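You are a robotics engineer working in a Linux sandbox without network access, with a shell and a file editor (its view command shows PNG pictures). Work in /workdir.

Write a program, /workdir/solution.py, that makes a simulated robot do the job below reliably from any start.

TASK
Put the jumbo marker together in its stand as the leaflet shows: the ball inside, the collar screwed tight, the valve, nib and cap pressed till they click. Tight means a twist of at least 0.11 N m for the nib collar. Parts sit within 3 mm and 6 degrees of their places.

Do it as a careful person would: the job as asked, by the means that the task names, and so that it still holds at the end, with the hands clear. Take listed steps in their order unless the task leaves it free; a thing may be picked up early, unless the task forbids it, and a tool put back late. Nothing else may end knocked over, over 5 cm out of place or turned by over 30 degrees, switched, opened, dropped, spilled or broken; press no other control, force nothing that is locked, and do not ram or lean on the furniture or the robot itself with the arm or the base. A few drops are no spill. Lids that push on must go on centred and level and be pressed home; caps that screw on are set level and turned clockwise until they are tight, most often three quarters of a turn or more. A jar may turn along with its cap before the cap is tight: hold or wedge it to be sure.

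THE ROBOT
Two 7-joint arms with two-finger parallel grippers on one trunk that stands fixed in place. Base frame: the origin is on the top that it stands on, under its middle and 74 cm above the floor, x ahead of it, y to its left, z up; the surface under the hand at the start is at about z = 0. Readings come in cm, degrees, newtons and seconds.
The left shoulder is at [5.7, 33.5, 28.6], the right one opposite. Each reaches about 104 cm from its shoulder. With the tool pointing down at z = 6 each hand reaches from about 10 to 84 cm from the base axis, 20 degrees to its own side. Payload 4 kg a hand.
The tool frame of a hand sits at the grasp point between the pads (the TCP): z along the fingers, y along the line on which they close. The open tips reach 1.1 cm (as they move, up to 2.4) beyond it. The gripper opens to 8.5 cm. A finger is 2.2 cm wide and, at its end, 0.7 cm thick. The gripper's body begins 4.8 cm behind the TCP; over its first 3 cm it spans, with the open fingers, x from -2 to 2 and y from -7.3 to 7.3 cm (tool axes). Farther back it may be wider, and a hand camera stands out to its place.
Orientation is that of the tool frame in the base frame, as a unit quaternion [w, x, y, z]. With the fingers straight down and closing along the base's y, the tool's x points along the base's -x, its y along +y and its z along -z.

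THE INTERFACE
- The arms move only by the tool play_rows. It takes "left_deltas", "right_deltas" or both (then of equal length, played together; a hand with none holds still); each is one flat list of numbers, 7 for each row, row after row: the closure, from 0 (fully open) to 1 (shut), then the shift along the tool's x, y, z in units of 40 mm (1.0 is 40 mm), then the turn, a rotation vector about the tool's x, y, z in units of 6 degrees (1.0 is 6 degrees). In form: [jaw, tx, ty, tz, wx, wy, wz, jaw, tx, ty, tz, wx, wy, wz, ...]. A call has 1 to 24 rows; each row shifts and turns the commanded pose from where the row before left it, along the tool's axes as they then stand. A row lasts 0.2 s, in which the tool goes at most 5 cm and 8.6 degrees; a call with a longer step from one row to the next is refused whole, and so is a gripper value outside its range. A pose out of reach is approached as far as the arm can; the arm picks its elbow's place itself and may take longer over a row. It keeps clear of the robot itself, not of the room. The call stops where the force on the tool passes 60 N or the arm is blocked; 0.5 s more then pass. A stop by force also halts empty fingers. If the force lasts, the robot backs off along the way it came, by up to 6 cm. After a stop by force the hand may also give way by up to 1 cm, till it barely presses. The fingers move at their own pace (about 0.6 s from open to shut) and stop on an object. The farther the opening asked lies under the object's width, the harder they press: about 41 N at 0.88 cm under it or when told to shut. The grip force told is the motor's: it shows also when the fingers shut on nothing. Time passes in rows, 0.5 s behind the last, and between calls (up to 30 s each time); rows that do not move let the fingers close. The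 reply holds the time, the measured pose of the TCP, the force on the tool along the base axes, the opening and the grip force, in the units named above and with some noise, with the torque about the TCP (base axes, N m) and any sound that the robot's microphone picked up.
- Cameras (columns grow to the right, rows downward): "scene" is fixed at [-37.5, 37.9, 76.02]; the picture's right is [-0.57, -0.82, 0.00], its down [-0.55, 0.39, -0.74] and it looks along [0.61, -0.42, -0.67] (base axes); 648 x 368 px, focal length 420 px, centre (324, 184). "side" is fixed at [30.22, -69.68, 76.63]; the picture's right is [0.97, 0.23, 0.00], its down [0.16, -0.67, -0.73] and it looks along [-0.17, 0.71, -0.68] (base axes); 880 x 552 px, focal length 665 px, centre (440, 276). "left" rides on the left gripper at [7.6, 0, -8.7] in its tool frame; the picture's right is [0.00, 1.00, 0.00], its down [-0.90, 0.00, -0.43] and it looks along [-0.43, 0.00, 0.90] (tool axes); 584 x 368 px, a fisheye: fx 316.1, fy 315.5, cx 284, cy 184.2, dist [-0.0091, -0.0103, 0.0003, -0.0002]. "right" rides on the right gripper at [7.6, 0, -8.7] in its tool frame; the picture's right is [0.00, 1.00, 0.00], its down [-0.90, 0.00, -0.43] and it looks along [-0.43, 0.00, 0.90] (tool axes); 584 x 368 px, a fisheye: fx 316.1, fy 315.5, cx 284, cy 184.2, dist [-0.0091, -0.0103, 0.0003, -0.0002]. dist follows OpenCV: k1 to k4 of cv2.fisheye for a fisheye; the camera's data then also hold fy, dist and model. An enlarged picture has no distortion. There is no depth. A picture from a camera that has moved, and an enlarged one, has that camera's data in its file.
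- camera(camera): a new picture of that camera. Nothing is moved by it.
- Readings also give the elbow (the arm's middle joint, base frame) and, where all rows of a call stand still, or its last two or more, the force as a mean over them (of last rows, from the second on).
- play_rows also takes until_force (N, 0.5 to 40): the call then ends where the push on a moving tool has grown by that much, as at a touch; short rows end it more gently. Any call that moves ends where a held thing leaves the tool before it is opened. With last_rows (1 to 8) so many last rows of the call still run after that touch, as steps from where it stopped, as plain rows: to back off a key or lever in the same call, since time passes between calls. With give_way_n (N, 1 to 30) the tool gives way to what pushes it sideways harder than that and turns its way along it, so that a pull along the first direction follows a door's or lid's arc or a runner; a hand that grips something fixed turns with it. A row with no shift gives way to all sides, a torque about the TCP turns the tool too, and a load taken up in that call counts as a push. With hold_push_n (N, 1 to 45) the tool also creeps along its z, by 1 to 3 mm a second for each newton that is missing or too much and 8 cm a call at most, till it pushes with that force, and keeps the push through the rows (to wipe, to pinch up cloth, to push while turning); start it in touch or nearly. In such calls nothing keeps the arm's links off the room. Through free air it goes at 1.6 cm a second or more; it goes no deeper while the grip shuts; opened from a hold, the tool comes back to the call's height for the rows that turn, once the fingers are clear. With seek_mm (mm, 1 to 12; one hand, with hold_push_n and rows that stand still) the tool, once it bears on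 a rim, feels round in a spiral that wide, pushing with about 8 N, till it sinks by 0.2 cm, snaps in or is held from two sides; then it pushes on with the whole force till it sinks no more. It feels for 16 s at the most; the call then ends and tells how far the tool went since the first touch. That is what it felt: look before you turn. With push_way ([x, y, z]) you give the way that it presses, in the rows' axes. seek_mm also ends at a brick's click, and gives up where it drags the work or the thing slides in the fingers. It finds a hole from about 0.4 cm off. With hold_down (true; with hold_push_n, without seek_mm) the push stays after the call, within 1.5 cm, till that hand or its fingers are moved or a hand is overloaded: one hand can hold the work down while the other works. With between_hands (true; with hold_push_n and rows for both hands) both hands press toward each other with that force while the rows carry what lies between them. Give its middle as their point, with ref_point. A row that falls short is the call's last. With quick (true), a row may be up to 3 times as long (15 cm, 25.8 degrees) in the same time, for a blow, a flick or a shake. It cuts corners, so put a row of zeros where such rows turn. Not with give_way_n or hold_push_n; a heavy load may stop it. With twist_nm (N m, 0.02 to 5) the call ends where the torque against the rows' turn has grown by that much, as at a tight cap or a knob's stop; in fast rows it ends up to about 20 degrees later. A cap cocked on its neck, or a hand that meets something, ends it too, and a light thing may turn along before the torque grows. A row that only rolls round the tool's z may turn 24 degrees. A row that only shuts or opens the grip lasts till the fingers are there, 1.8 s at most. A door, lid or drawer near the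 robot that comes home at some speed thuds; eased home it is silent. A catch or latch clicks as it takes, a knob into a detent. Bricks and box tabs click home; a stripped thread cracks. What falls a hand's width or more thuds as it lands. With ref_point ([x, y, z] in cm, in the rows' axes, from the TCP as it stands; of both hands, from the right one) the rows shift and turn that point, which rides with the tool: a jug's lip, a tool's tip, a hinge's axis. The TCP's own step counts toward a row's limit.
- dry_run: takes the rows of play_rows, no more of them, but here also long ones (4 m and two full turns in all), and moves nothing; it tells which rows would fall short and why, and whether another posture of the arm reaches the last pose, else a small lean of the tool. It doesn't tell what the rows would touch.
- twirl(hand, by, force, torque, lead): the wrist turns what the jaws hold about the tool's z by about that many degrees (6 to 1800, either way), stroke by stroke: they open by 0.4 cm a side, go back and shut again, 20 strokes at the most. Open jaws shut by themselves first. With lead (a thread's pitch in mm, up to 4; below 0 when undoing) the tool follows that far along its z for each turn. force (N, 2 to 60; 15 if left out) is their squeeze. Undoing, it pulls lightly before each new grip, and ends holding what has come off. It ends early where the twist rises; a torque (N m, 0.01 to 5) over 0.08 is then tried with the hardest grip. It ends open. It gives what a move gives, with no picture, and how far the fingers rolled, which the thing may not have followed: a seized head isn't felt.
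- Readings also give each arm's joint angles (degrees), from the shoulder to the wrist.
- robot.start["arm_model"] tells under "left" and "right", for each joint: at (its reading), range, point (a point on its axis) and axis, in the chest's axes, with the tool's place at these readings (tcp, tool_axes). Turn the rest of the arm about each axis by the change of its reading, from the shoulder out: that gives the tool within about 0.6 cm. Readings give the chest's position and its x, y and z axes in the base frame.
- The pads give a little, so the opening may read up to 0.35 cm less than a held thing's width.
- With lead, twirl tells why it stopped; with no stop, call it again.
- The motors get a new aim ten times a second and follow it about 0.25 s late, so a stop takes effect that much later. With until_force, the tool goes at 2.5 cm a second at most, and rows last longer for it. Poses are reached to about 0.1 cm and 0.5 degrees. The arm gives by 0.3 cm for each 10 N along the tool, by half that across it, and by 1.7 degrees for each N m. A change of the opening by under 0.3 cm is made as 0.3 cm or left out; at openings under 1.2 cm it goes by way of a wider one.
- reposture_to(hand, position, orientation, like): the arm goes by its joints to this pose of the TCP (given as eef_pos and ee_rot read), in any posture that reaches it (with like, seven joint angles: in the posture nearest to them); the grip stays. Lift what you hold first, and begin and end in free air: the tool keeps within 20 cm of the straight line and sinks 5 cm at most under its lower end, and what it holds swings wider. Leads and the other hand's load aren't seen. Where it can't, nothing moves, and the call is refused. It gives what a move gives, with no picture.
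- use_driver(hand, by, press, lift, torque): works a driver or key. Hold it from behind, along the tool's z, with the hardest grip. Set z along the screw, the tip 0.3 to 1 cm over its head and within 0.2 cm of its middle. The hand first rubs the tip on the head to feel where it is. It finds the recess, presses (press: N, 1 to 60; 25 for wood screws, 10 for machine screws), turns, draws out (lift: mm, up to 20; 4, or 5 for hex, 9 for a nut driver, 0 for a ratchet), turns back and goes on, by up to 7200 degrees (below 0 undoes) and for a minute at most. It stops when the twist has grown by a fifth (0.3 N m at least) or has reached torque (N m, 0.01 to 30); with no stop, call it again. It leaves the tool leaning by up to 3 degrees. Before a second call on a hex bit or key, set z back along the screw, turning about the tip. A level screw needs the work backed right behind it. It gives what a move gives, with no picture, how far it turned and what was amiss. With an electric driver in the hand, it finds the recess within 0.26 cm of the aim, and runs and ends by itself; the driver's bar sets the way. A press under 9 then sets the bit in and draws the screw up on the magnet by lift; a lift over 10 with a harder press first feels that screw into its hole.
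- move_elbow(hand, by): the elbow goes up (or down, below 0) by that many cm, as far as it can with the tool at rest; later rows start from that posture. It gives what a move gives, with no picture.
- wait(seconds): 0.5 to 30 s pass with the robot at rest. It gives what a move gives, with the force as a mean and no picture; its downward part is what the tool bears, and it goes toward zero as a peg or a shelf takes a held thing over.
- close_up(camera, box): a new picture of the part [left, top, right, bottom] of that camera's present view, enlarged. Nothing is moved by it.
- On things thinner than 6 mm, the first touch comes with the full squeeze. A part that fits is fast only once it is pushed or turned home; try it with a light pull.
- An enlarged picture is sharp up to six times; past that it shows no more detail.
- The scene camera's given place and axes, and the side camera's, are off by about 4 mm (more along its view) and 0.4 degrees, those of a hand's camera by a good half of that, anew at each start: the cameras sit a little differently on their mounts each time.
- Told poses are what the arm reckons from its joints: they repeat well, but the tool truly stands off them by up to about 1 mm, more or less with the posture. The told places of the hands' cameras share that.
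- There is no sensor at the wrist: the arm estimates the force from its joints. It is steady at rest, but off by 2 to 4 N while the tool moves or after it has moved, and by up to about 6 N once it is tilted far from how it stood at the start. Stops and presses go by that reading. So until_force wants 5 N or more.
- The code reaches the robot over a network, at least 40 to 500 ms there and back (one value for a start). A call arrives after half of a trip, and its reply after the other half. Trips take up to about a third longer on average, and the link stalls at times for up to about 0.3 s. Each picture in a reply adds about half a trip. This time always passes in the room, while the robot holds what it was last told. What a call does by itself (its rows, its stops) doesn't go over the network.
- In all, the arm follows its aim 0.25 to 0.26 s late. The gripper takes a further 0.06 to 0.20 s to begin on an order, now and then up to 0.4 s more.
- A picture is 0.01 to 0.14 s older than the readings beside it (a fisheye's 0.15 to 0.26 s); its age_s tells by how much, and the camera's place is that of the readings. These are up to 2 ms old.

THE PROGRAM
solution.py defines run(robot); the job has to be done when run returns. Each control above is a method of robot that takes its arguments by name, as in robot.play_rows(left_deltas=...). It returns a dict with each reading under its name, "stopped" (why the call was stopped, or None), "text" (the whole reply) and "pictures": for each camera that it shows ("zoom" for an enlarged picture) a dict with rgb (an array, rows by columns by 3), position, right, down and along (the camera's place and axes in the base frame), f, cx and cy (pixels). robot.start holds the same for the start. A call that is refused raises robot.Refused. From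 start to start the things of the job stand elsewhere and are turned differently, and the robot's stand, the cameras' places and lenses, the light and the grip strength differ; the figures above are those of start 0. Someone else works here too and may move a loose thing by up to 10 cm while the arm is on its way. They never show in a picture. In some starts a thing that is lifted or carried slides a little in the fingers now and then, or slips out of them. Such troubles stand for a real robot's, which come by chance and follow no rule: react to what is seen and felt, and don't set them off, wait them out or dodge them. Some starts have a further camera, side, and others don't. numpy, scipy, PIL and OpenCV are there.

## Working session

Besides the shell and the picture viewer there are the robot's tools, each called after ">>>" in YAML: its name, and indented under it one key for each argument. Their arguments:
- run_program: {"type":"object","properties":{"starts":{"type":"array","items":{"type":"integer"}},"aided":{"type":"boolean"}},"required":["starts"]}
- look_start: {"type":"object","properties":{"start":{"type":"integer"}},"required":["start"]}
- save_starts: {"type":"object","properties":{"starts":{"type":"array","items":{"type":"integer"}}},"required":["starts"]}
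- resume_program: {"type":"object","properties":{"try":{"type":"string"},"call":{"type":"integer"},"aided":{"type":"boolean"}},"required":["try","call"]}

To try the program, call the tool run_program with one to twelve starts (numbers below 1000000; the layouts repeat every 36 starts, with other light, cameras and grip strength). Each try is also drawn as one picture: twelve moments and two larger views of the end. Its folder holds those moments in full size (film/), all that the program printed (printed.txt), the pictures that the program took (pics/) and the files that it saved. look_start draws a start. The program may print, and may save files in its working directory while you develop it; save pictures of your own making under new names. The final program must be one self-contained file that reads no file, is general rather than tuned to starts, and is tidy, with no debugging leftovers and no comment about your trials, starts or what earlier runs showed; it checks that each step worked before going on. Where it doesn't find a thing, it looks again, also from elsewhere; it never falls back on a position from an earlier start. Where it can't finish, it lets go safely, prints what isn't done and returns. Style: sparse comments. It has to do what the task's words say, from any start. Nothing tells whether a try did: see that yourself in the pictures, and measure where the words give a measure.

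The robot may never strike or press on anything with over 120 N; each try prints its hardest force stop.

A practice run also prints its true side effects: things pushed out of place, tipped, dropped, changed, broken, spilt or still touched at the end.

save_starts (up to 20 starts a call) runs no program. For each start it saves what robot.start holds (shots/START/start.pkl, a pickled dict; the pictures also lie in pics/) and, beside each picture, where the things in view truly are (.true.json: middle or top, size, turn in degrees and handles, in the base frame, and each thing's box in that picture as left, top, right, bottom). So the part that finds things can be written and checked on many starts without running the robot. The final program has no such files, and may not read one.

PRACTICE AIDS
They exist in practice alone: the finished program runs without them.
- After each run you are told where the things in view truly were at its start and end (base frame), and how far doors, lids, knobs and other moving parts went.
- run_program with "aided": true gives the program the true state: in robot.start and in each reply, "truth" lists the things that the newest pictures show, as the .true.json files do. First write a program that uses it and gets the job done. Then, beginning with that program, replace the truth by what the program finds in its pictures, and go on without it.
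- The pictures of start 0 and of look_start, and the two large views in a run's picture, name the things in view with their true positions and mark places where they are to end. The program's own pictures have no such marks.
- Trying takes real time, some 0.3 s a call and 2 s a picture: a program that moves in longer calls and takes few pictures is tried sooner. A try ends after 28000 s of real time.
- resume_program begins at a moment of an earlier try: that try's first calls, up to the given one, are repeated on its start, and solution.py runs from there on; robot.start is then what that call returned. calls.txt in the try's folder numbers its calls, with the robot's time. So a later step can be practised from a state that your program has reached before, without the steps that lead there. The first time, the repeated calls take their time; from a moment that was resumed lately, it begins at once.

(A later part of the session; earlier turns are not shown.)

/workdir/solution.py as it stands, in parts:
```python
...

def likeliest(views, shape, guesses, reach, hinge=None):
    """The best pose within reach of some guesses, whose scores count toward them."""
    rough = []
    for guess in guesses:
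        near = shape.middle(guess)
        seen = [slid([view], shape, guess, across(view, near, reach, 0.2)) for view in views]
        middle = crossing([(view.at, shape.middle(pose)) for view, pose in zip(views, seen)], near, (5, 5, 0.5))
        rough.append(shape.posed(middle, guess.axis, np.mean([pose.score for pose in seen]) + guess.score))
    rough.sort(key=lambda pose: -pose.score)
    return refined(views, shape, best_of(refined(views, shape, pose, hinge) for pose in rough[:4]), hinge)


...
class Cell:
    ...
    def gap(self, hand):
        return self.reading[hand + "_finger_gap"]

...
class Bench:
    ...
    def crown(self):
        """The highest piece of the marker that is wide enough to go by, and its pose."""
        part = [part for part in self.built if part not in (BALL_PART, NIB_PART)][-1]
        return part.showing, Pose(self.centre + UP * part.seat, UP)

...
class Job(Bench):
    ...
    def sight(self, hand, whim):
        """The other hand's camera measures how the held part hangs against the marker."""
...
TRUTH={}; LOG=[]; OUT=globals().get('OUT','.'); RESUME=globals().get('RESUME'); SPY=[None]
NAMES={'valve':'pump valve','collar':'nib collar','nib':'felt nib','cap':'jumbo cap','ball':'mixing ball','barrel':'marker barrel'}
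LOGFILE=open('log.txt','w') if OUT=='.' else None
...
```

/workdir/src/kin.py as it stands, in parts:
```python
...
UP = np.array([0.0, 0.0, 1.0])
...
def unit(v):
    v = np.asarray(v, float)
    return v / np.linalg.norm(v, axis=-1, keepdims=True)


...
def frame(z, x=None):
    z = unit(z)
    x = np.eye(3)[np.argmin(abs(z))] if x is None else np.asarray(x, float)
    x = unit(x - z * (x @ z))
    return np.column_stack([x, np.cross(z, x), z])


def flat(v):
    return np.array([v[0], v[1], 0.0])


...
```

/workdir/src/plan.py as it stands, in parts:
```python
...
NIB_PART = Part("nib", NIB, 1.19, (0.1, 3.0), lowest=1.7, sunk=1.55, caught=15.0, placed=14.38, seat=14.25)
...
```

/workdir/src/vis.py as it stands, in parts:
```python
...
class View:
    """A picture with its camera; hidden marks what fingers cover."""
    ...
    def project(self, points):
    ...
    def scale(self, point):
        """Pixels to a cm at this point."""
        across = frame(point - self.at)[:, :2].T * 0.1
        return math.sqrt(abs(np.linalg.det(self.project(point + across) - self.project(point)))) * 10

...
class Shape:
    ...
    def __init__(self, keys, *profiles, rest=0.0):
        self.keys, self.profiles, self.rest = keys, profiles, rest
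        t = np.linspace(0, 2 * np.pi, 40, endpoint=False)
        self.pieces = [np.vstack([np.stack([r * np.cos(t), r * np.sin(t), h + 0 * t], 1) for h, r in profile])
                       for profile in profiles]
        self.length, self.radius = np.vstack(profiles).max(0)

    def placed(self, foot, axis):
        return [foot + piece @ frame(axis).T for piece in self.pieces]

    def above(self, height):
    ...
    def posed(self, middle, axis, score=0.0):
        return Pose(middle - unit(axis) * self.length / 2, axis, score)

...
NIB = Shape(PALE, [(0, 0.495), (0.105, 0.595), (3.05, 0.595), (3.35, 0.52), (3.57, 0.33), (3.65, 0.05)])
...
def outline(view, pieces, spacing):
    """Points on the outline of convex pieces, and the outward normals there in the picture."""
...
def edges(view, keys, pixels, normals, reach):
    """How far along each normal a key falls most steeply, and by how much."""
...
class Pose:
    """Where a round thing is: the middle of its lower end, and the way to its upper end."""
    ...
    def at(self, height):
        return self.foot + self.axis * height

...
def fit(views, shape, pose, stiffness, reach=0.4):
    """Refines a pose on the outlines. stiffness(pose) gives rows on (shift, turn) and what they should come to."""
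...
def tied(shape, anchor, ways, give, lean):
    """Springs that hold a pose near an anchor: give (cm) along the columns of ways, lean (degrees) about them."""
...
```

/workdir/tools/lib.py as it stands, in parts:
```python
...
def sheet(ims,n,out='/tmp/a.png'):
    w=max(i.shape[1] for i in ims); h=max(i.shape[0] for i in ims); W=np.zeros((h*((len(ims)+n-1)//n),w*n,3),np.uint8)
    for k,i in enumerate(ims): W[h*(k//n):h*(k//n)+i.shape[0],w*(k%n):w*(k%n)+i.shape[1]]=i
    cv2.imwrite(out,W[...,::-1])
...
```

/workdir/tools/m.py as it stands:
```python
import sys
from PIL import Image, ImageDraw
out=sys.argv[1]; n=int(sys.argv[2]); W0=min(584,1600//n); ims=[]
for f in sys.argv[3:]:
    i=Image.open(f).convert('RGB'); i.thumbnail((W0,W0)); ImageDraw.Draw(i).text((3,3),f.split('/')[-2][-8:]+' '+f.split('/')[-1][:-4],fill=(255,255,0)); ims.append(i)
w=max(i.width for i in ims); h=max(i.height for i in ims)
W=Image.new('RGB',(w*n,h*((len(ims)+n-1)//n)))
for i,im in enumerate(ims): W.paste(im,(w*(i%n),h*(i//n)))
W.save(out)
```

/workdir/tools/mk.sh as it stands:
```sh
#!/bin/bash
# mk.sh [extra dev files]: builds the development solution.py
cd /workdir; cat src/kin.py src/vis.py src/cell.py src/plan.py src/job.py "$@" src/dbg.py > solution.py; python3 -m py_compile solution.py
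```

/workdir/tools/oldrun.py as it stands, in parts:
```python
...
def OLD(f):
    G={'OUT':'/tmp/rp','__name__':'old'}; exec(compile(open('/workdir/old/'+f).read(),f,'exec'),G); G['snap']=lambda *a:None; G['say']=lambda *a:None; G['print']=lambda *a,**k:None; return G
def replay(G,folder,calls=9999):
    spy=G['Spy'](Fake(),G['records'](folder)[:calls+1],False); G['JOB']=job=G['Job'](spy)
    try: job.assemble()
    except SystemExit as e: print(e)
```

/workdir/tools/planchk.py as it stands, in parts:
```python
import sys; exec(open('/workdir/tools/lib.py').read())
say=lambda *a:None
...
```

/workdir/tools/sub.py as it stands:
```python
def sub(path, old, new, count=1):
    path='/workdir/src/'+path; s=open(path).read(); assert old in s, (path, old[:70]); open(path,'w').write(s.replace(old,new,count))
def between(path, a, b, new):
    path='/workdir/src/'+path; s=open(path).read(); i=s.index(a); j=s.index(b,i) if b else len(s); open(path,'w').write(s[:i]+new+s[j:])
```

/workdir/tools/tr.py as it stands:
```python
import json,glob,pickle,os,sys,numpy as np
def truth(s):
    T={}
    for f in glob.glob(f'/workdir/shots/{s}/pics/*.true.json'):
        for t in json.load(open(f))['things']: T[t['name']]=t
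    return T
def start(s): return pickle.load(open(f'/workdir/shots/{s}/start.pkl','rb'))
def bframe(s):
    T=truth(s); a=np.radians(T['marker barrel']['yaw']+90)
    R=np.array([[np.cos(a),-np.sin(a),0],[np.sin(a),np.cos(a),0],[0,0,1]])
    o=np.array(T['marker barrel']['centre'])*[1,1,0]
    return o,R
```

```bash
cd /workdir && f(){ grep -v -E '^  #|^travel|^  route' runs/028_start$1/log.txt | cut -c1-230; }; echo 172; f 172 | sed -n '/twirled/,$p' | head -75; echo 232; f 232 | sed -n '/twirled/,$p' | grep -v crown
```

```text
172
twirled 1059.0 the twist at the wrist rose to the torque asked for [21.15 -0.64 12.74] [21.26 -0.54 11.84] ('collar', [21.3, -0.5, 13.8], 'tilt', 0)
inspect nib [23.51  9.85  1.8 ] [0.91 0.41 0.  ] 0.94 0.76 ('nib', [23.6, 9.8, 1.8], 'tilt', 90)
options nib [('left', []), ('right', [])]
options nib [('left', [3.5, 3.6]), ('right', [2.8, 3.1])]
grip nib right [22.39  9.35  3.84] axis in tool [-1.  0.  0.] z [ 0.  0. -1.] way [0. 0. 1.] 2.6 1.58
glance [ 0.05 -0.1   0.  ] 0.16 0.97
inspect nib [31.76 -7.33  1.8 ] [ 1.    0.01 -0.  ] 0.95 0.83 ('nib', [31.8, -7.3, 1.8], 'tilt', 90)
options nib [('left', [3.2, 3.6]), ('right', [3.3, 4.2])]
grip nib left [32.73 -7.33  3.74] axis in tool [-1.  0. -0.] z [-0. -0. -1.] way [0. 0. 1.] 2.59 1.54
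glance [ 1.43 -1.16  0.  ] 0.33 0.46
TROUBLE the nib is not where it was
room [ 21.02  -0.56 -14.2 ] 0.76 [42.59 -4.81 -8.39] 0.53
marker [21.1  -0.54  1.2 ] 0.4 [21.12 -0.53 11.83] 0.88 ('barrel', [21.2, -0.6, 7.4], 'tilt', 0)
survey cap 2 0.87 [  9.6  -27.05   1.42] [ 0.51 -0.86 -0.01] 0.83 ('cap', [9.6, -27.0, 1.4], 'tilt', 90)
survey nib 2 0.87 [ 30.4  -17.27   1.8 ] [ 1.   -0.01  0.01] 0.93 ('nib', [30.4, -17.4, 1.8], 'tilt', 90)
inspect nib [ 30.4 -17.4   1.8] [ 1.   -0.02 -0.  ] 0.94 0.82 ('nib', [30.4, -17.4, 1.8], 'tilt', 90)
options nib [('left', [4.2, 4.3]), ('right', [4.7, 5.6])]
grip nib left [ 31.38 -17.42   3.74] axis in tool [-1. -0. -0.] z [-0.  0. -1.] way [0. 0. 1.] 2.59 1.54
glance [-0.02  0.07  0.  ] 0.01 0.96
  crown [ 0.02 -0.01 -0.02] 0.9
  crown [ 0.09 -0.04  0.06] 0.82
sight [ 0.11  0.17 -0.18] 0.62 0.57 centre [21.18 -0.58  0.  ] ('barrel', [21.2, -0.6, 7.4], 'tilt', 0) ('nib', [21.2, -0.4, 19.2], 'tilt', 0)
  crown [0.05 0.02 0.05] 0.79
lined up [ 0.05 -0.08  0.  ] 5.6 0.48
  crown [-0.04 -0.01  0.01] 0.93
  crown [0.06 0.04 0.06] 0.85
sight [ 0.    0.01 -1.01] 1.43 0.54 centre [21.18 -0.58  0.  ] ('barrel', [21.2, -0.6, 7.4], 'tilt', 0) ('nib', [21.2, -0.7, 19.4], 'tilt', 1)
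  crown [0.05 0.02 0.05] 0.85
lined up [-0.53 -0.09 -0.69] 0.67 0.51
  crown [-0.06  0.03 -0.01] 0.82
  crown [0.08 0.05 0.03] 0.94
sight [-0.12 -0.25  1.07] 16.08 0.51 centre [21.18 -0.52  0.  ] ('barrel', [21.2, -0.6, 7.4], 'tilt', 0) ('nib', [21.2, -0.6, 20.4], 'tilt', 1)
  crown [-0.02 -0.01 -0.01] 0.9
  crown [ 0.04 -0.04  0.02] 0.86
sight [0.14 0.27 0.01] 14.97 0.58 centre [21.19 -0.57  0.  ] ('barrel', [21.2, -0.6, 7.4], 'tilt', 0) ('nib', [21.0, -0.7, 19.4], 'tilt', 15)
TROUBLE the nib does not go in
room [ 21.13  -0.56 -14.2 ] 0.78 [42.63 -4.71 -8.39] 0.55
marker [21.14 -0.52  1.2 ] 0.41 [21.13 -0.55 11.82] 0.88 ('barrel', [21.2, -0.6, 7.4], 'tilt', 0)
survey cap 2 0.87 [  9.62 -27.07   1.41] [ 0.51 -0.86 -0.  ] 0.83 ('cap', [9.6, -27.0, 1.4], 'tilt', 90)
survey nib 2 0.87 [31.65 -7.21  1.8 ] [ 0.    1.   -0.01] 0.89 ('nib', [31.7, -7.3, 1.8], 'tilt', 90)
inspect nib [31.69 -7.32  1.8 ] [-0.  1.  0.] 0.96 0.82 ('nib', [31.7, -7.3, 1.8], 'tilt', 90)
options nib [('left', [4.0, 4.7]), ('right', [4.9, 5.2])]
grip nib left [31.69 -6.35  3.74] axis in tool [1. 0. 0.] z [ 0.  0. -1.] way [0. 0. 1.] 2.59 1.24
glance [0.02 0.07 0.  ] 0.29 0.89
  crown [0.04 0.02 0.02] 0.89
  crown [ 0.07 -0.01  0.02] 0.83
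sight [ 0.09 -0.13 -0.24] 0.86 0.61 centre [21.18 -0.55  0.  ] ('barrel', [21.2, -0.6, 7.4], 'tilt', 0) ('nib', [21.2, -0.5, 19.2], 'tilt', 0)
  crown [0.01 0.01 0.01] 0.83
lined up [0.01 0.05 0.07] 0.1 0.67
lowered nib 14.33 14.38 ('nib', [21.2, -0.4, 16.2], 'tilt', 0)
witness [ 0.05  0.09 -0.17] 0.34 0.82
pressed nib 14.9 17.82 17.9 heard: snap ('nib', [21.2, -0.5, 16.0], 'tilt', 1)
inspect cap [  9.64 -26.98   1.41] [ 0.51 -0.86  0.  ] 0.86 0.83 ('cap', [9.6, -27.0, 1.4], 'tilt', 90)
options cap [('left', []), ('right', [])]
options cap [('left', [4.6, 5.5]), ('right', [7.3, 7.5])]
grip cap left [  8.22 -24.56   3.17] axis in tool [-0.94  0.    0.34] z [ 0.17 -0.3  -0.94] way [0. 0. 1.] 4.2 2.04
glance [ 0.02 -0.04  0.  ] 0.01 0.92
inspect cap [31.61 -7.4   2.62] [1.   0.   0.01] 0.95 0.77 ('cap', [31.6, -7.4, 2.6], 'tilt', 90)
options cap [('left', [2.5, 2.6]), ('right', [3.4, 3.5])]
grip cap left [32.59 -7.4   3.92] axis in tool [ 0.94  0.   -0.34] z [-0.34 -0.   -0.94] way [0. 0. 1.] 4.2 0.55
glance [0.03 0.07 0.  ] 0.06 0.93
  crown [ 0.02 -0.01 -0.01] 0.78
  crown [-0.05 -0.1  -0.02] 0.9
sight [ 0.09 -0.04 -0.13] 0.14 0.91 centre [21.18 -0.67  0.  ] ('barrel', [21.2, -0.6, 7.4], 'tilt', 0) ('cap', [21.3, -0.6, 22.1], 'tilt', 0)
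  crown [-0.02 -0.01  0.01] 0.88
lined up [-0.02 -0.01  0.  ] 0.17 0.86
lowered cap 13.79 13.66 ('cap', [21.3, -0.5, 16.3], 'tilt', 0)
witness [-0.23  0.16 -0.24] 0.77 0.97
pressed cap 14.3 18.34 18.42 heard: snap ('cap', [21.2, -0.6, 16.0], 'tilt', 0)
calls 412 real 1246 cpu 52
232
twirled 1062.0 the twist at the wrist rose to the torque asked for [15.6   1.61 12.7 ] [15.51  1.58 11.79] ('collar', [15.5, 1.6, 13.8], 'tilt', 0)
inspect nib [15.13 25.1   1.8 ] [-0.49  0.87 -0.  ] 0.88 0.78 ('nib', [15.1, 25.1, 1.8], 'tilt', 90)
options nib [('left', []), ('right', [7.2, 7.7])]
grip nib right [15.09 26.52  3.59] axis in tool [-0.98 -0.    0.17] z [-0.38 -0.01 -0.93] way [0. 0. 1.] 2.59 4.59
glance [-0.    0.06  0.  ] 0.11 0.97
TROUBLE the nib slipped out of the fingers
room [15.57  1.58 -0.15] 0.78 [40.05  4.92  4.81] 0.51
marker [15.5   1.56  1.2 ] 0.46 [15.52  1.55 11.88] 0.82 ('barrel', [15.5, 1.6, 7.4], 'tilt', 0)
survey cap 2 0.87 [  9.48 -15.48   2.61] [ 0.23 -0.97  0.  ] 0.82 ('cap', [9.5, -15.5, 2.6], 'tilt', 90)
survey nib 1 0.86 [12.46 11.09  1.8 ] [ 0.88 -0.48  0.  ] 0.96 ('nib', [12.5, 11.1, 1.8], 'tilt', 90)
inspect nib [12.54 11.13  1.8 ] [ 0.88 -0.48  0.01] 0.95 0.8 ('nib', [12.5, 11.1, 1.8], 'tilt', 90)
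options nib [('left', [6.9, 7.1]), ('right', [3.9, 4.6])]
grip nib right [13.39 10.67  3.75] axis in tool [ 1. -0.  0.] z [ 0.01 -0.   -1.  ] way [0. 0. 1.] 2.59 1.24
glance [0.06 0.04 0.  ] 0.04 0.97
sight [-0.12 -0.03  0.03] 0.37 0.6 centre [15.5   1.57  0.  ] ('barrel', [15.5, 1.6, 7.4], 'tilt', 0) ('nib', [15.4, 1.6, 19.4], 'tilt', 0)
lined up [-0.07  0.06 -0.12] 0.39 0.62
lowered nib 14.35 14.38 ('nib', [15.5, 1.6, 16.2], 'tilt', 0)
witness [ 0.09 -0.02 -0.05] 0.43 0.83
pressed nib 11.8 17.81 17.9 heard: snap ('nib', [15.5, 1.5, 16.0], 'tilt', 0)
inspect cap [  9.54 -15.5    2.6 ] [ 0.22 -0.97  0.  ] 0.95 0.73 ('cap', [9.5, -15.5, 2.6], 'tilt', 90)
options cap [('left', [3.7, 3.9]), ('right', [6.0, 6.1])]
grip cap left [  9.73 -15.7    3.98] axis in tool [-1.  0.  0.] z [-0.1  -0.02 -0.99] way [0. 0. 1.] 4.2 1.0
glance [ 0.06 -0.04  0.  ] 0.21 0.96
TROUBLE the cap slipped out of the fingers
room [15.46  1.46  0.13] 0.79 [40.26  5.    4.14] 0.59
marker [15.5   1.52  1.2 ] 0.48 [15.52  1.56 11.8 ] 0.8 ('barrel', [15.5, 1.6, 7.4], 'tilt', 0)
witness [-0.73  0.51 -0.86] 0.26 0.43
witness [-0.24  0.18 -0.37] 0.41 0.44
witness [ 0.42  0.23 -0.86] 0.08 0.39
survey cap 1 0.87 [ -9.6  -15.73   1.41] [ 0.15 -0.97  0.17] 0.7 ('cap', [-9.5, -15.7, 1.4], 'tilt', 90)
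inspect cap [ -9.49 -15.69   1.4 ] [ 0.09 -1.    0.  ] 0.98 0.68 ('cap', [-9.5, -15.7, 1.4], 'tilt', 90)
options cap [('left', [4.4, 4.4]), ('right', [5.7, 5.8])]
grip cap left [ -9.59 -16.34   2.95] axis in tool [ 0.98  0.   -0.17] z [ 0.09  0.18 -0.98] way [0. 0. 1.] 4.2 0.79
glance [-0.04 -0.16  0.  ] 0.12 0.98
sight [ 0.24  0.2  -0.08] 1.76 0.83 centre [15.55  1.53  0.  ] ('barrel', [15.5, 1.6, 7.4], 'tilt', 0) ('cap', [15.7, 1.8, 22.0], 'tilt', 2)
lined up [ 0.01  0.02 -0.02] 0.22 0.8
lowered cap 13.66 13.66 ('cap', [15.5, 1.6, 16.1], 'tilt', 0)
witness [-0.44  0.37 -0.27] 0.5 0.8
pressed cap 16.8 18.35 18.42 heard: snap ('cap', [15.5, 1.5, 16.0], 'tilt', 0)
calls 392 real 1103 cpu 60
```

```bash
cd /workdir && ls runs/028_start169 | grep -E 'i_nib' | head -3; ls runs/028_start172 | grep -E 'sight|lined' | tail -22; python3 tools/m.py /tmp/a.png 5 $(ls runs/028_start169/v*i_nib.jpg | head -2) $(ls runs/028_start149/v*_ball.jpg | head -3) $(ls runs/028_start172/v* | grep -E 'sight|lined' | tail -16 | head -10)
```

```text
v044_163_i_nib.jpg
v045_163_i_nib.jpg
v054_189_i_nib.jpg
v024_064_sight.jpg
v025_064_sight.jpg
v027_068_lined.jpg
v034_123_sight.jpg
v035_123_sight.jpg
v037_125_lined.jpg
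v063_230_sight.jpg
v064_230_sight.jpg
v066_234_lined.jpg
v069_243_sight.jpg
v070_243_sight.jpg
v072_246_lined.jpg
v075_253_sight.jpg
v076_253_sight.jpg
v079_265_sight.jpg
v080_265_sight.jpg
v094_310_sight.jpg
v095_310_sight.jpg
v097_312_lined.jpg
v107_387_sight.jpg
v108_387_sight.jpg
v110_389_lined.jpg
```

View /tmp/a.png

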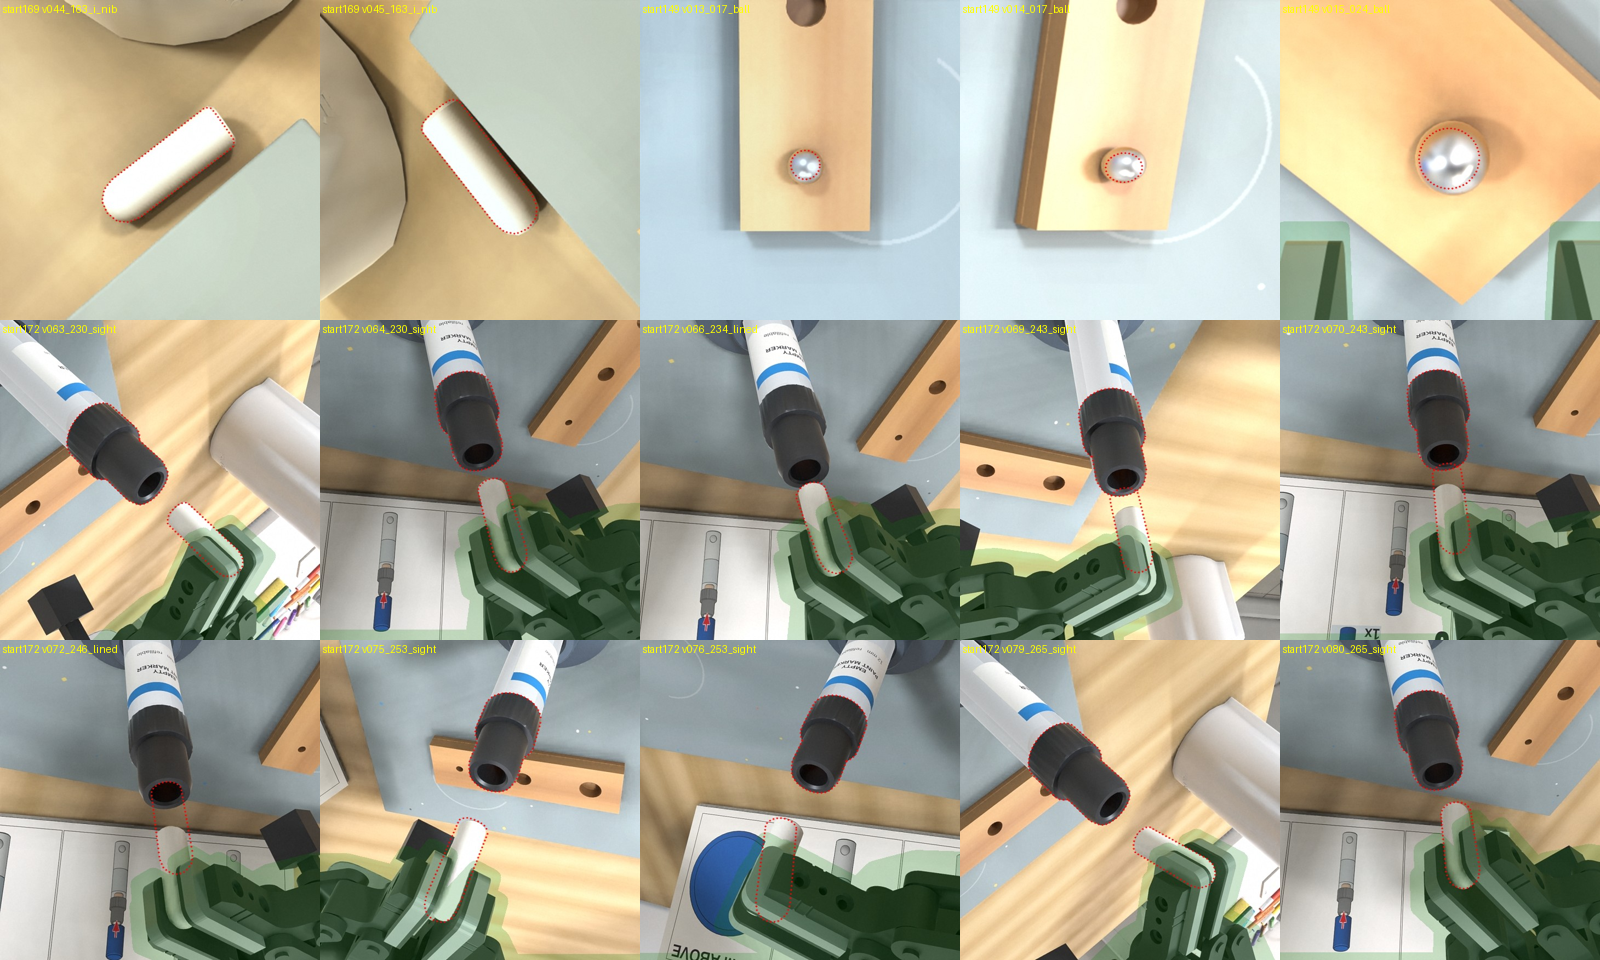

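```bash
cd /workdir && python3 - <<'E'
import glob,re,numpy as np
for f in sorted(glob.glob('runs/02[568]_*/log.txt')):
    for l in open(f):
        m=re.match(r'sight \[(.*?)\] (\S+) (\S+) centre.*\(\'(\w+)\', (\[.*?\]), \'tilt\', (\d+)\)$',l.strip())
        if m:
            d=np.array(m[1].split(),float); a=float(m[2]); s=float(m[3])
            if np.linalg.norm(d)>0.35 or a>2.5 or s<0.5: print(f[5:17],m[4],d,a,s,'tilt',m[6])
        m=re.match(r'lined up \[(.*?)\] (\S+) (\S+)',l)
        if m:
            d=np.array(m[1].split(),float); a=float(m[2]); s=float(m[3])
            if np.linalg.norm(d)>0.18 or a>3 or s<0.4: print(f[5:17],'    lined',d,a,s)
E
grep -h '^sight' runs/02[568]_*/log.txt | wc -l; ls data; grep -h '^marker' runs/028*/log.txt | awk -F']' '{print $2}' | awk '{print $1}' | sort -n | head -8 | xargs
```

```text
025_start146 nib [ 0.06 -0.06 -0.1 ] 5.97 0.45 tilt 0
025_start146 nib [-0.31 -0.34  0.08] 11.66 0.25 tilt 0
025_start146 nib [-0.19 -0.54  0.01] 22.13 0.28 tilt 0
025_start146 nib [ 0.08 -0.01 -0.26] 2.64 0.46 tilt 0
025_start147 valve [-0.25  0.3  -0.07] 4.09 0.95 tilt 4
025_start147 nib [ 0.01 -0.07  0.03] 13.04 0.51 tilt 0
025_start147 nib [-0.01  0.06 -0.06] 13.06 0.61 tilt 13
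025_start147 nib [-0.    0.08  0.02] 7.26 0.61 tilt 0
026_start151 nib [ 0.13 -0.1   0.01] 0.56 0.48 tilt 0
026_start151 cap [ 0.31 -0.47  0.06] 1.82 0.94 tilt 2
026_start152 nib [0.   0.08 0.03] 2.18 0.44 tilt 0
026_start153     lined [-0.04  0.   -0.04] 3.08 0.4
026_start155 collar [ 0.13  0.03 -0.05] 4.77 0.9 tilt 5
026_start155 nib [-0.01  0.04  0.04] 0.43 0.4 tilt 1
026_start155 nib [0.03 0.06 0.03] 0.91 0.38 tilt 1
026_start155     lined [-0.12  0.1  -0.15] 1.66 0.66
026_start155     lined [0.05 0.06 0.  ] 4.01 0.39
026_start155 nib [-0.04  0.03 -0.03] 1.2 0.39 tilt 1
026_start155 nib [ 0.03  0.08 -0.04] 1.73 0.36 tilt 1
026_start157     lined [ 0.17 -0.1  -0.41] 0.7 0.57
026_start157 nib [ 0.06  0.01 -0.03] 0.29 0.46 tilt 1
026_start157     lined [ 0.03 -0.12 -0.15] 0.35 0.14
026_start157 nib [-0.09  0.01  0.01] 0.17 0.41 tilt 0
026_start157 nib [-0.03  0.   -0.  ] 1.82 0.42 tilt 0
026_start158     lined [ 0.02  0.06 -0.03] 3.06 0.7
026_start172 valve [ 0.03 -0.03 -0.45] 0.46 0.95 tilt 1
026_start172 nib [ 0.07  0.04 -0.14] 0.55 0.37 tilt 0
026_start172     lined [-0.03  0.09 -0.18] 0.09 0.6
026_start172 nib [ 0.02  0.13 -0.01] 0.45 0.37 tilt 0
026_start172 nib [-0.36 -0.02  0.15] 0.89 0.36 tilt 0
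026_start172 nib [-0.18 -0.36 -0.21] 1.37 0.53 tilt 0
026_start172 nib [0.12 0.45 0.22] 2.16 0.36 tilt 2
026_start172 nib [0.12 0.42 0.23] 1.57 0.44 tilt 2
028_start144     lined [ 0.63 -0.16  0.78] 0.49 0.95
028_start144 nib [ 0.07 -0.02  0.02] 1.87 0.41 tilt 0
028_start144     lined [-0.02  0.05 -0.04] 3.92 0.44
028_start172     lined [ 0.05 -0.08  0.  ] 5.6 0.48
028_start172 nib [ 0.    0.01 -1.01] 1.43 0.54 tilt 1
028_start172     lined [-0.53 -0.09 -0.69] 0.67 0.51
028_start172 nib [-0.12 -0.25  1.07] 16.08 0.51 tilt 1
028_start172 nib [0.14 0.27 0.01] 14.97 0.58 tilt 15
028_start231 nib [-0.07 -0.02 -0.14] 0.12 0.45 tilt 0
028_start232     lined [-0.07  0.07 -0.01] 6.05 0.57
028_start233     lined [-0.41 -0.38 -0.71] 1.15 0.68
028_start234 nib [0.09 0.03 0.12] 0.39 0.46 tilt 0
028_start234     lined [-0.04  0.11 -0.2 ] 0.88 0.44
028_start234 nib [ 0.02  0.03 -0.01] 0.76 0.47 tilt 1
028_start235 nib [-0.08 -0.21 -1.14] 0.29 0.44 tilt 1
028_start235     lined [-0.07  0.07 -0.13] 3.67 0.39
127
ballcases.pkl
ballclose.pkl
cases_145.pkl
cases_155.pkl
0.27 0.3 0.39 0.4 0.4 0.4 0.41 0.41
```

```bash
cd /workdir && cat tools/oldrun.py tools/replay.py; ls old
```

```text
# exec after lib.py: OLD(file) gives the globals of an earlier build, replay(G,run) runs it on a tape
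import io,contextlib
def OLD(f):
    G={'OUT':'/tmp/rp','__name__':'old'}; exec(compile(open('/workdir/old/'+f).read(),f,'exec'),G); G['snap']=lambda *a:None; G['say']=lambda *a:None; G['print']=lambda *a,**k:None; return G
def replay(G,folder,calls=9999):
    spy=G['Spy'](Fake(),G['records'](folder)[:calls+1],False); G['JOB']=job=G['Job'](spy)
    try: job.assemble()
    except SystemExit as e: print(e)
# replay.py RUN [calls]: runs the present solution.py on a recorded try, offline
import sys,os,glob,shutil
folder=glob.glob('/workdir/runs/%s*'%sys.argv[1])[0]; out='/tmp/rp'; shutil.rmtree(out,ignore_errors=True); os.makedirs(out)
G={'OUT':out,'__name__':'sol'}; exec(compile(open('/workdir/solution.py').read(),'/workdir/solution.py','exec'),G)
class Fake:
    class Refused(Exception): pass
    def __getattr__(s,n): raise SystemExit('tape ended at '+n)
tape=G['records'](folder)
if len(sys.argv)>2: tape=tape[:int(sys.argv[2])+1]
G['plain_run'](G['Spy'](Fake(),tape,False))
base0.py
dev.py
e1.py
e2.py
e3.py
e4.py
sol_025.py
sol_026.py
sol_028.py
x0.py
x1.py
x1_collar.py
```

```bash
cd /workdir && cat > tools/nibdata.py <<'E'
# nibdata.py: collects every pair of views that sight() fitted, from recorded aided runs, into data/sights_RUN.pkl
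exec(open('/workdir/tools/lib.py').read()); exec(open('/workdir/tools/oldrun.py').read())
import inspect as ins
for folder in sys.argv[1:]:
    name=os.path.basename(folder)
    if os.path.exists('/workdir/data/sights_%s.pkl'%name): continue
    G=OLD('../runs/%s/solution.py'%name); out=[]; plain=G['likeliest']
    def hook(views,shape,guesses,reach,hinge=None):
        pose=plain(views,shape,guesses,reach,hinge); L=ins.currentframe().f_back.f_locals
        if 'pair' in L:
            job=L['self']; part=L['part']; t=G['TRUTH'][NAMES[part.name]]; c=job.crown()
            vs=[dict(v.__dict__,keys={}) for v in views]
            out.append(dict(run=name,part=part.name,views=vs,guess=(L['guess'].foot,L['guess'].axis),p=L['p'],r=L['r'],gap=job.cell.gap(L['hand']),centre=job.centre,top=job.top,
                            pose=(pose.foot,pose.axis,pose.score),true=np.array(t['centre']),tilt=t['tilt'],barrel=np.array(G['TRUTH']['marker barrel']['centre']),
                            collar=np.array(G['TRUTH']['nib collar']['centre'])))
        return pose
    G['likeliest']=hook
    replay(G,folder); pickle.dump(out,open('/workdir/data/sights_%s.pkl'%name,'wb')); print(name,len(out),flush=True)
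E
(timeout 570 python3 tools/nibdata.py $PWD/runs/028_* > /tmp/n1.txt 2>&1 &) ; timeout 560 python3 tools/nibdata.py $PWD/runs/025_* $PWD/runs/026_* 2>&1 | tail -20; cat /tmp/n1.txt
```

```text
Traceback (most recent call last):
  File "/workdir/tools/nibdata.py", line 18, in <module>
    replay(G,folder); pickle.dump(out,open('/workdir/data/sights_%s.pkl'%name,'wb')); print(name,len(out),flush=True)
    ~~~~~~^^^^^^^^^^
  File "<string>", line 7, in replay
  File "../runs/025_start146/solution.py", line 1671, in assemble
    self.survey(PARTS[k + any(self.load.values()):])
    ~~~~~~~~~~~^^^^^^^^^^^^^^^^^^^^^^^^^^^^^^^^^^^^^
  File "../runs/025_start146/solution.py", line 1191, in survey
    pose = self.find_ball(views) if part is BALL_PART else self.find_part(part, views)
                                                           ~~~~~~~~~~~~~~^^^^^^^^^^^^^
  File "../runs/025_start146/solution.py", line 1168, in find_part
    pose = locate(close, shape, near, 1.4)
  File "../runs/025_start146/solution.py", line 607, in locate
    pose = likeliest(views, shape, guesses + [shape.posed(near, axis) for axis in directions(20)], reach)
  File "/workdir/tools/nibdata.py", line 9, in hook
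    pose=plain(views,shape,guesses,reach,hinge); L=ins.currentframe().f_back.f_locals
TypeError: likeliest() takes 4 positional arguments but 5 were given
```

```bash
cd /workdir && timeout 570 python3 tools/nibdata.py $PWD/runs/026_* 2>&1 | tail -20; cat /tmp/n1.txt
```

```text
tape ended at play_rows
026_start144 0
026_start145 5
026_start149 4
026_start150 2
026_start151 4
026_start152 4
026_start153 4
026_start155 10
026_start157 7
026_start158 4
026_start169 2
026_start172 9
028_start144 5
028_start149 4
028_start150 4
028_start169 2
028_start172 8
028_start226 4
028_start228 4
028_start231 4
```

```bash
cd /workdir; cat /tmp/n1.txt; pgrep -af nibdata; ls data | head -40; diff <(cat src/kin.py src/vis.py src/cell.py src/plan.py src/job.py src/dbg.py) solution.py | head -3
```

```text
028_start144 5
028_start149 4
028_start150 4
028_start169 2
028_start172 8
028_start226 4
028_start228 4
028_start231 4
028_start232 5
ballcases.pkl
ballclose.pkl
cases_145.pkl
cases_155.pkl
sights_026_start144.pkl
sights_026_start145.pkl
sights_026_start149.pkl
sights_026_start150.pkl
sights_026_start151.pkl
sights_026_start152.pkl
sights_026_start153.pkl
sights_026_start155.pkl
sights_026_start157.pkl
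sights_026_start158.pkl
sights_026_start169.pkl
sights_026_start172.pkl
sights_028_start144.pkl
sights_028_start149.pkl
sights_028_start150.pkl
sights_028_start169.pkl
sights_028_start172.pkl
sights_028_start226.pkl
sights_028_start228.pkl
sights_028_start231.pkl
sights_028_start232.pkl
```

```bash
cd /workdir && timeout 500 python3 tools/nibdata.py $PWD/runs/028_start23[345] 2>&1 | tail; cat > /tmp/n2.py <<'E'
exec(open('/workdir/tools/lib.py').read())
def mk(d):
    v=View.__new__(View); v.__dict__.update(d); v.keys={}; return v
D=[c for f in sorted(glob.glob('/workdir/data/sights_*.pkl')) for c in pickle.load(open(f,'rb')) if c['part']=='nib']
print(len(D)); ims=[]
for c in D:
    for d in c['views']:
        v=mk(d); g=Pose(*c['guess']); true=NIB.posed(c['true']+flat(c['centre'])-flat(c['collar']),UP)
        m=v.project(true.at(0.9)); s=v.scale(true.foot); up=unit(v.project(true.at(2))-m)
        M=np.array([[-up[1],up[0]],[-up[0],-up[1]]])*(36/s); M=np.column_stack([M,np.array([66,80])-M@m])
        im=v.rgb.copy(); cs,_=cv2.findContours(v.hidden,cv2.RETR_LIST,cv2.CHAIN_APPROX_NONE); cv2.drawContours(im,cs,-1,(0,255,0),2)
        ims.append(cv2.warpAffine(im,M,(132,160),flags=cv2.INTER_AREA))
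sheet(ims,12)
E
python3 /tmp/n2.py
```

```text
028_start233 5
028_start234 5
028_start235 4
41
```

View /tmp/a.png

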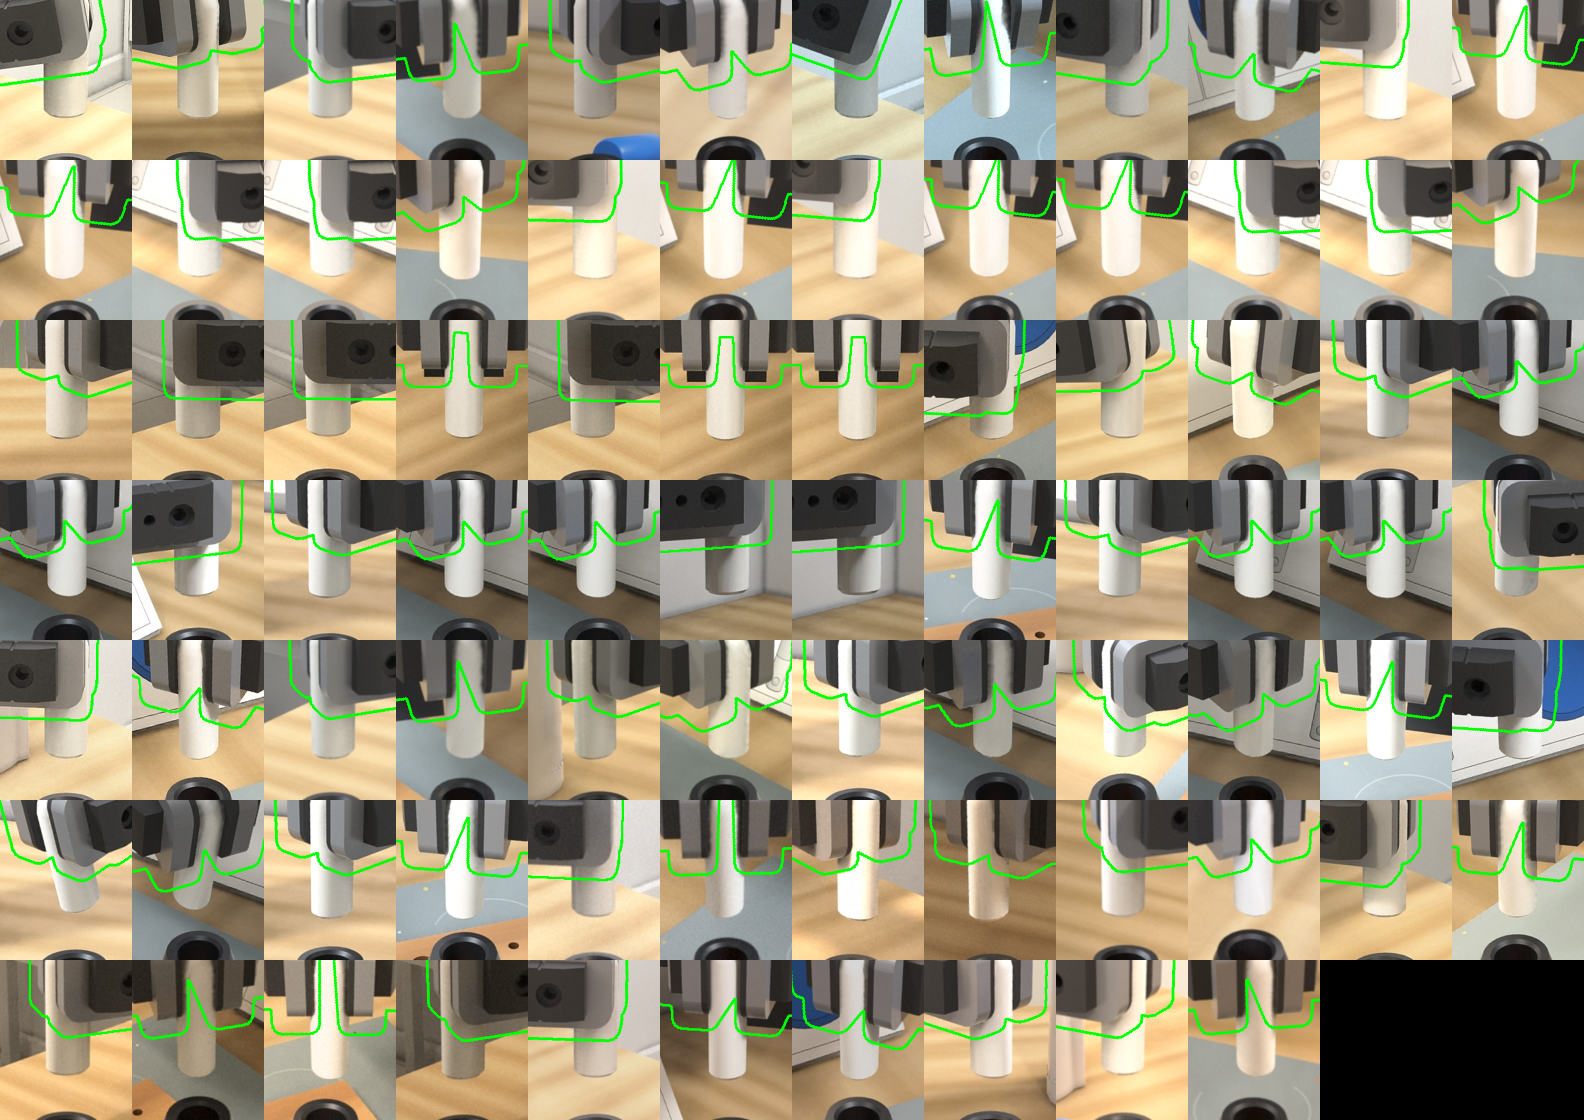

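```bash
cd /workdir && cat > /tmp/n3.py <<'E'
exec(open('/workdir/tools/lib.py').read())
def mk(d):
    v=View.__new__(View); v.__dict__.update(d); v.keys={}; return v
D=[c for f in sorted(glob.glob('/workdir/data/sights_*.pkl')) for c in pickle.load(open(f,'rb')) if c['part']=='nib']
ims=[]; sh=NIB_PART.aloft
for c in D[::3]:
    for d in c['views']:
        v=mk(d); true=NIB.posed(c['true']+flat(c['centre'])-flat(c['collar']),UP)
        pose=fit([v],sh,true,tied(sh,true,frame(true.foot-v.at),[1,1,0.02],[1,1,1]),0.3)
        m=v.project(pose.at(0.6)); s=v.scale(true.foot); up=unit(v.project(pose.at(2))-m)
        M=np.array([[-up[1],up[0]],[-up[0],-up[1]]])*(105/s); M=np.column_stack([M,np.array([110,115])-M@m])
        im=cv2.warpAffine(v.rgb,M,(220,240),flags=cv2.INTER_CUBIC)
        P,N=outline(v,sh.placed(pose.foot,pose.axis),max(2,0.1*s)); U=v.project(P)
        shift,w,seen=edges(v,sh.keys,U,N,max(2.5,0.05*s))
        for u,n,a,b,e in zip(U,N,shift,w,seen):
            if e:
                x=M@[*(u),1]; cv2.circle(im,(int(x[0]),int(x[1])),1,(0,160,0) if abs(a)<max(1,0.025*s) and b>0 else (255,0,0),-1)
        cv2.putText(im,'%.2f s%d'%(pose.score,s),(2,14),0,0.5,(0,0,255),1); ims.append(im)
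sheet(ims,7)
E
python3 /tmp/n3.py
```

```text
(no output)
```

View /tmp/a.png

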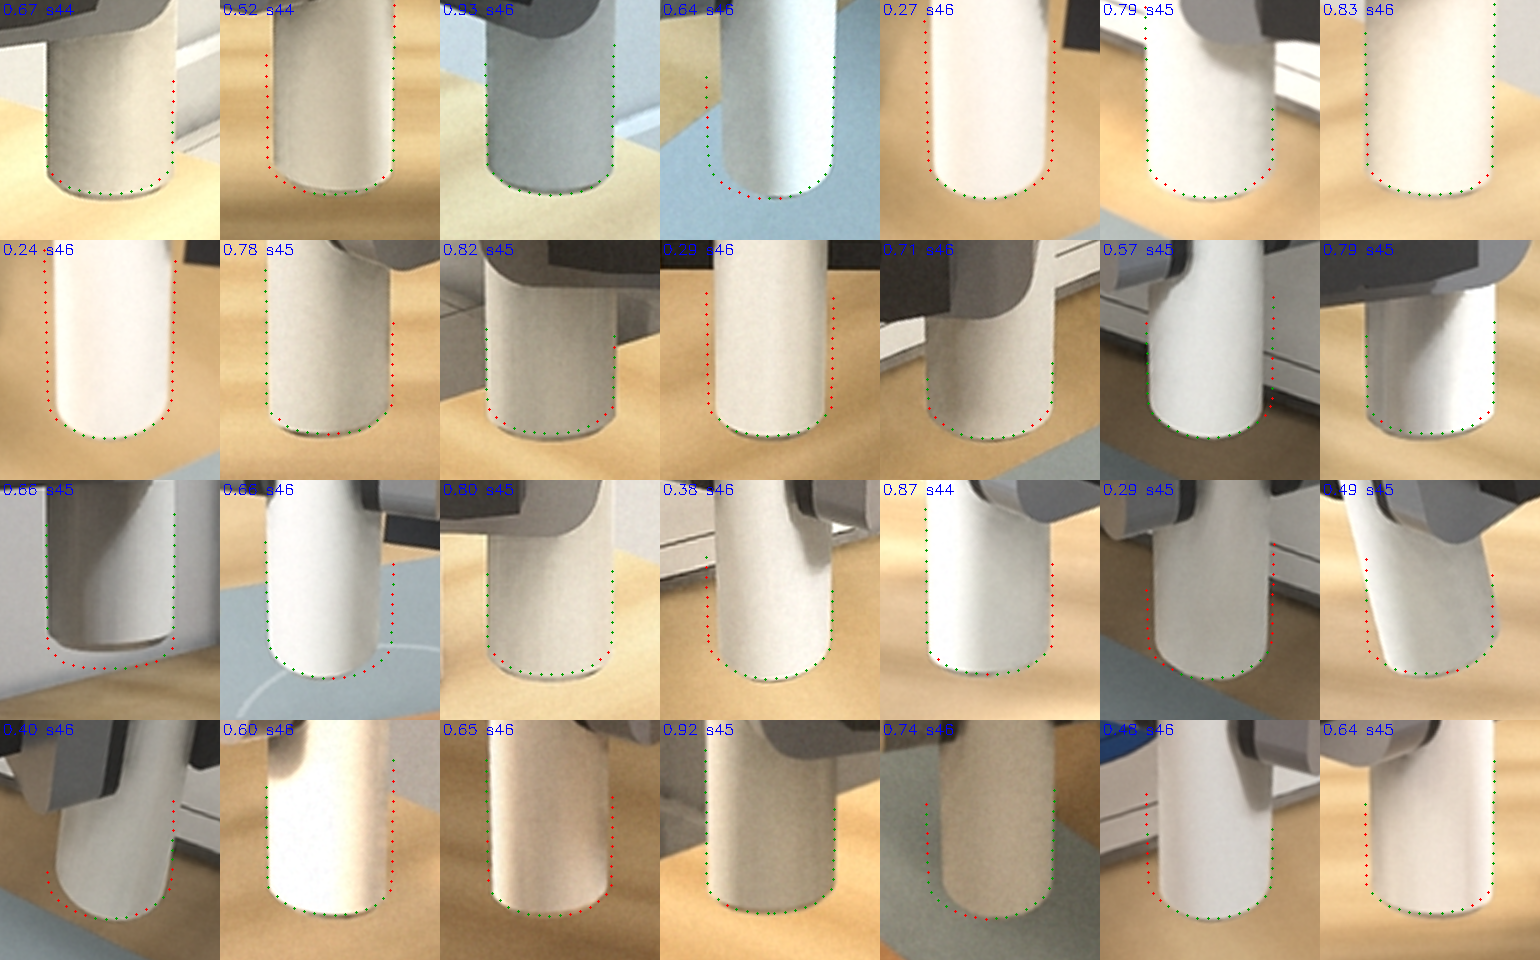

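```bash
cd /workdir && cat > /tmp/e4.py <<'E'
exec(open('/workdir/tools/sub.py').read())
sub('vis.py','''        self.keys, self.profiles, self.rest = keys, profiles, rest
''','''        self.keys, self.profiles, self.rest, self.squash = keys, profiles, rest, np.eye(3)
''')
sub('vis.py','''        return [foot + piece @ frame(axis).T for piece in self.pieces]
''','''        return [foot + piece @ frame(axis).T @ self.squash for piece in self.pieces]
''')
E
python3 /tmp/e4.py; tools/mk.sh; cat > /tmp/n4.py <<'E'
exec(open('/workdir/tools/lib.py').read())
def mk(d):
    v=View.__new__(View); v.__dict__.update(d); v.keys={}; return v
D=[c for f in sorted(glob.glob('/workdir/data/sights_*.pkl')) for c in pickle.load(open(f,'rb')) if c['part']=='nib' and c['tilt']<3]
FY=(0.8,0.84,0.88,0.92); FX=(0.98,1,1.03)
S=np.zeros((len(D),len(FY),len(FX)))
for i,c in enumerate(D):
    vs=[mk(d) for d in c['views']]; true=NIB.posed(c['true']+flat(c['centre'])-flat(c['collar']),UP); y=c['r'][:,1]; x=np.cross(y,UP)
    for a,fy in enumerate(FY):
        for b,fx in enumerate(FX):
            sh=copy(NIB_PART.aloft); sh.squash=np.eye(3)+(fy-1)*np.outer(y,y)+(fx-1)*np.outer(x,x)
            S[i,a,b]=fit(vs,sh,true,tied(sh,true,np.eye(3),[1,1,1],[1,1,1]),0.3).score
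    print(c['run'],c['gap'],'old %.2f'%c['pose'][2],S[i,:,1])
print(S.mean(0))
E
python3 /tmp/n4.py
```

```text
026_start145 1.05 old 0.53 [0.7  0.67 0.71 0.71]
026_start149 1.0 old 0.57 [0.73 0.68 0.92 0.83]
026_start151 1.0 old 0.48 [0.64 0.74 0.68 0.62]
026_start152 1.04 old 0.44 [0.66 0.64 0.89 0.74]
026_start153 1.0 old 0.66 [0.64 0.68 0.85 0.86]
026_start155 1.05 old 0.40 [0.63 0.74 0.91 0.89]
026_start155 1.05 old 0.38 [0.35 0.73 0.86 0.81]
026_start155 1.05 old 0.68 [0.67 0.85 0.87 0.86]
026_start155 1.05 old 0.53 [0.43 0.59 0.67 0.64]
026_start155 1.05 old 0.39 [0.35 0.76 0.84 0.86]
026_start155 1.05 old 0.36 [0.35 0.79 0.85 0.8 ]
026_start155 1.05 old 0.74 [0.66 0.87 0.84 0.84]
026_start157 1.0 old 0.67 [0.77 0.83 0.82 0.83]
026_start157 1.0 old 0.46 [0.36 0.82 0.91 0.92]
026_start157 1.0 old 0.41 [0.37 0.75 0.91 0.91]
026_start157 1.0 old 0.42 [0.61 0.83 0.82 0.83]
026_start158 1.03 old 0.66 [0.68 0.73 0.9  0.89]
026_start172 1.01 old 0.37 [0.64 0.84 0.87 0.89]
026_start172 1.01 old 0.65 [0.62 0.81 0.78 0.71]
026_start172 1.01 old 0.37 [0.62 0.86 0.85 0.9 ]
026_start172 1.01 old 0.36 [0.51 0.64 0.73 0.74]
026_start172 1.01 old 0.53 [0.61 0.66 0.66 0.68]
026_start172 1.01 old 0.36 [0.62 0.86 0.88 0.88]
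026_start172 1.01 old 0.44 [0.67 0.91 0.89 0.86]
028_start144 1.01 old 0.41 [0.67 0.68 0.82 0.82]
028_start149 1.0 old 0.65 [0.66 0.75 0.85 0.78]
028_start150 1.0 old 0.62 [0.56 0.75 0.85 0.85]
028_start172 1.01 old 0.57 [0.61 0.75 0.86 0.87]
028_start172 1.01 old 0.54 [0.72 0.81 0.9  0.9 ]
028_start172 1.01 old 0.51 [0.64 0.65 0.77 0.67]
028_start172 1.01 old 0.61 [0.67 0.69 0.73 0.71]
028_start226 1.0 old 0.75 [0.67 0.61 0.79 0.79]
028_start228 1.05 old 0.59 [0.53 0.67 0.84 0.82]
028_start231 1.01 old 0.45 [0.69 0.91 0.92 0.78]
028_start232 1.03 old 0.60 [0.68 0.71 0.7  0.72]
028_start233 1.01 old 0.62 [0.66 0.78 0.92 0.71]
028_start233 1.01 old 0.73 [0.68 0.68 0.69 0.7 ]
028_start234 0.99 old 0.46 [0.64 0.84 0.86 0.87]
028_start234 0.99 old 0.47 [0.62 0.75 0.86 0.88]
028_start235 1.0 old 0.44 [0.34 0.74 0.88 0.9 ]
[[0.58 0.6  0.61]
 [0.69 0.75 0.77]
 [0.78 0.83 0.83]
 [0.77 0.81 0.81]]
```

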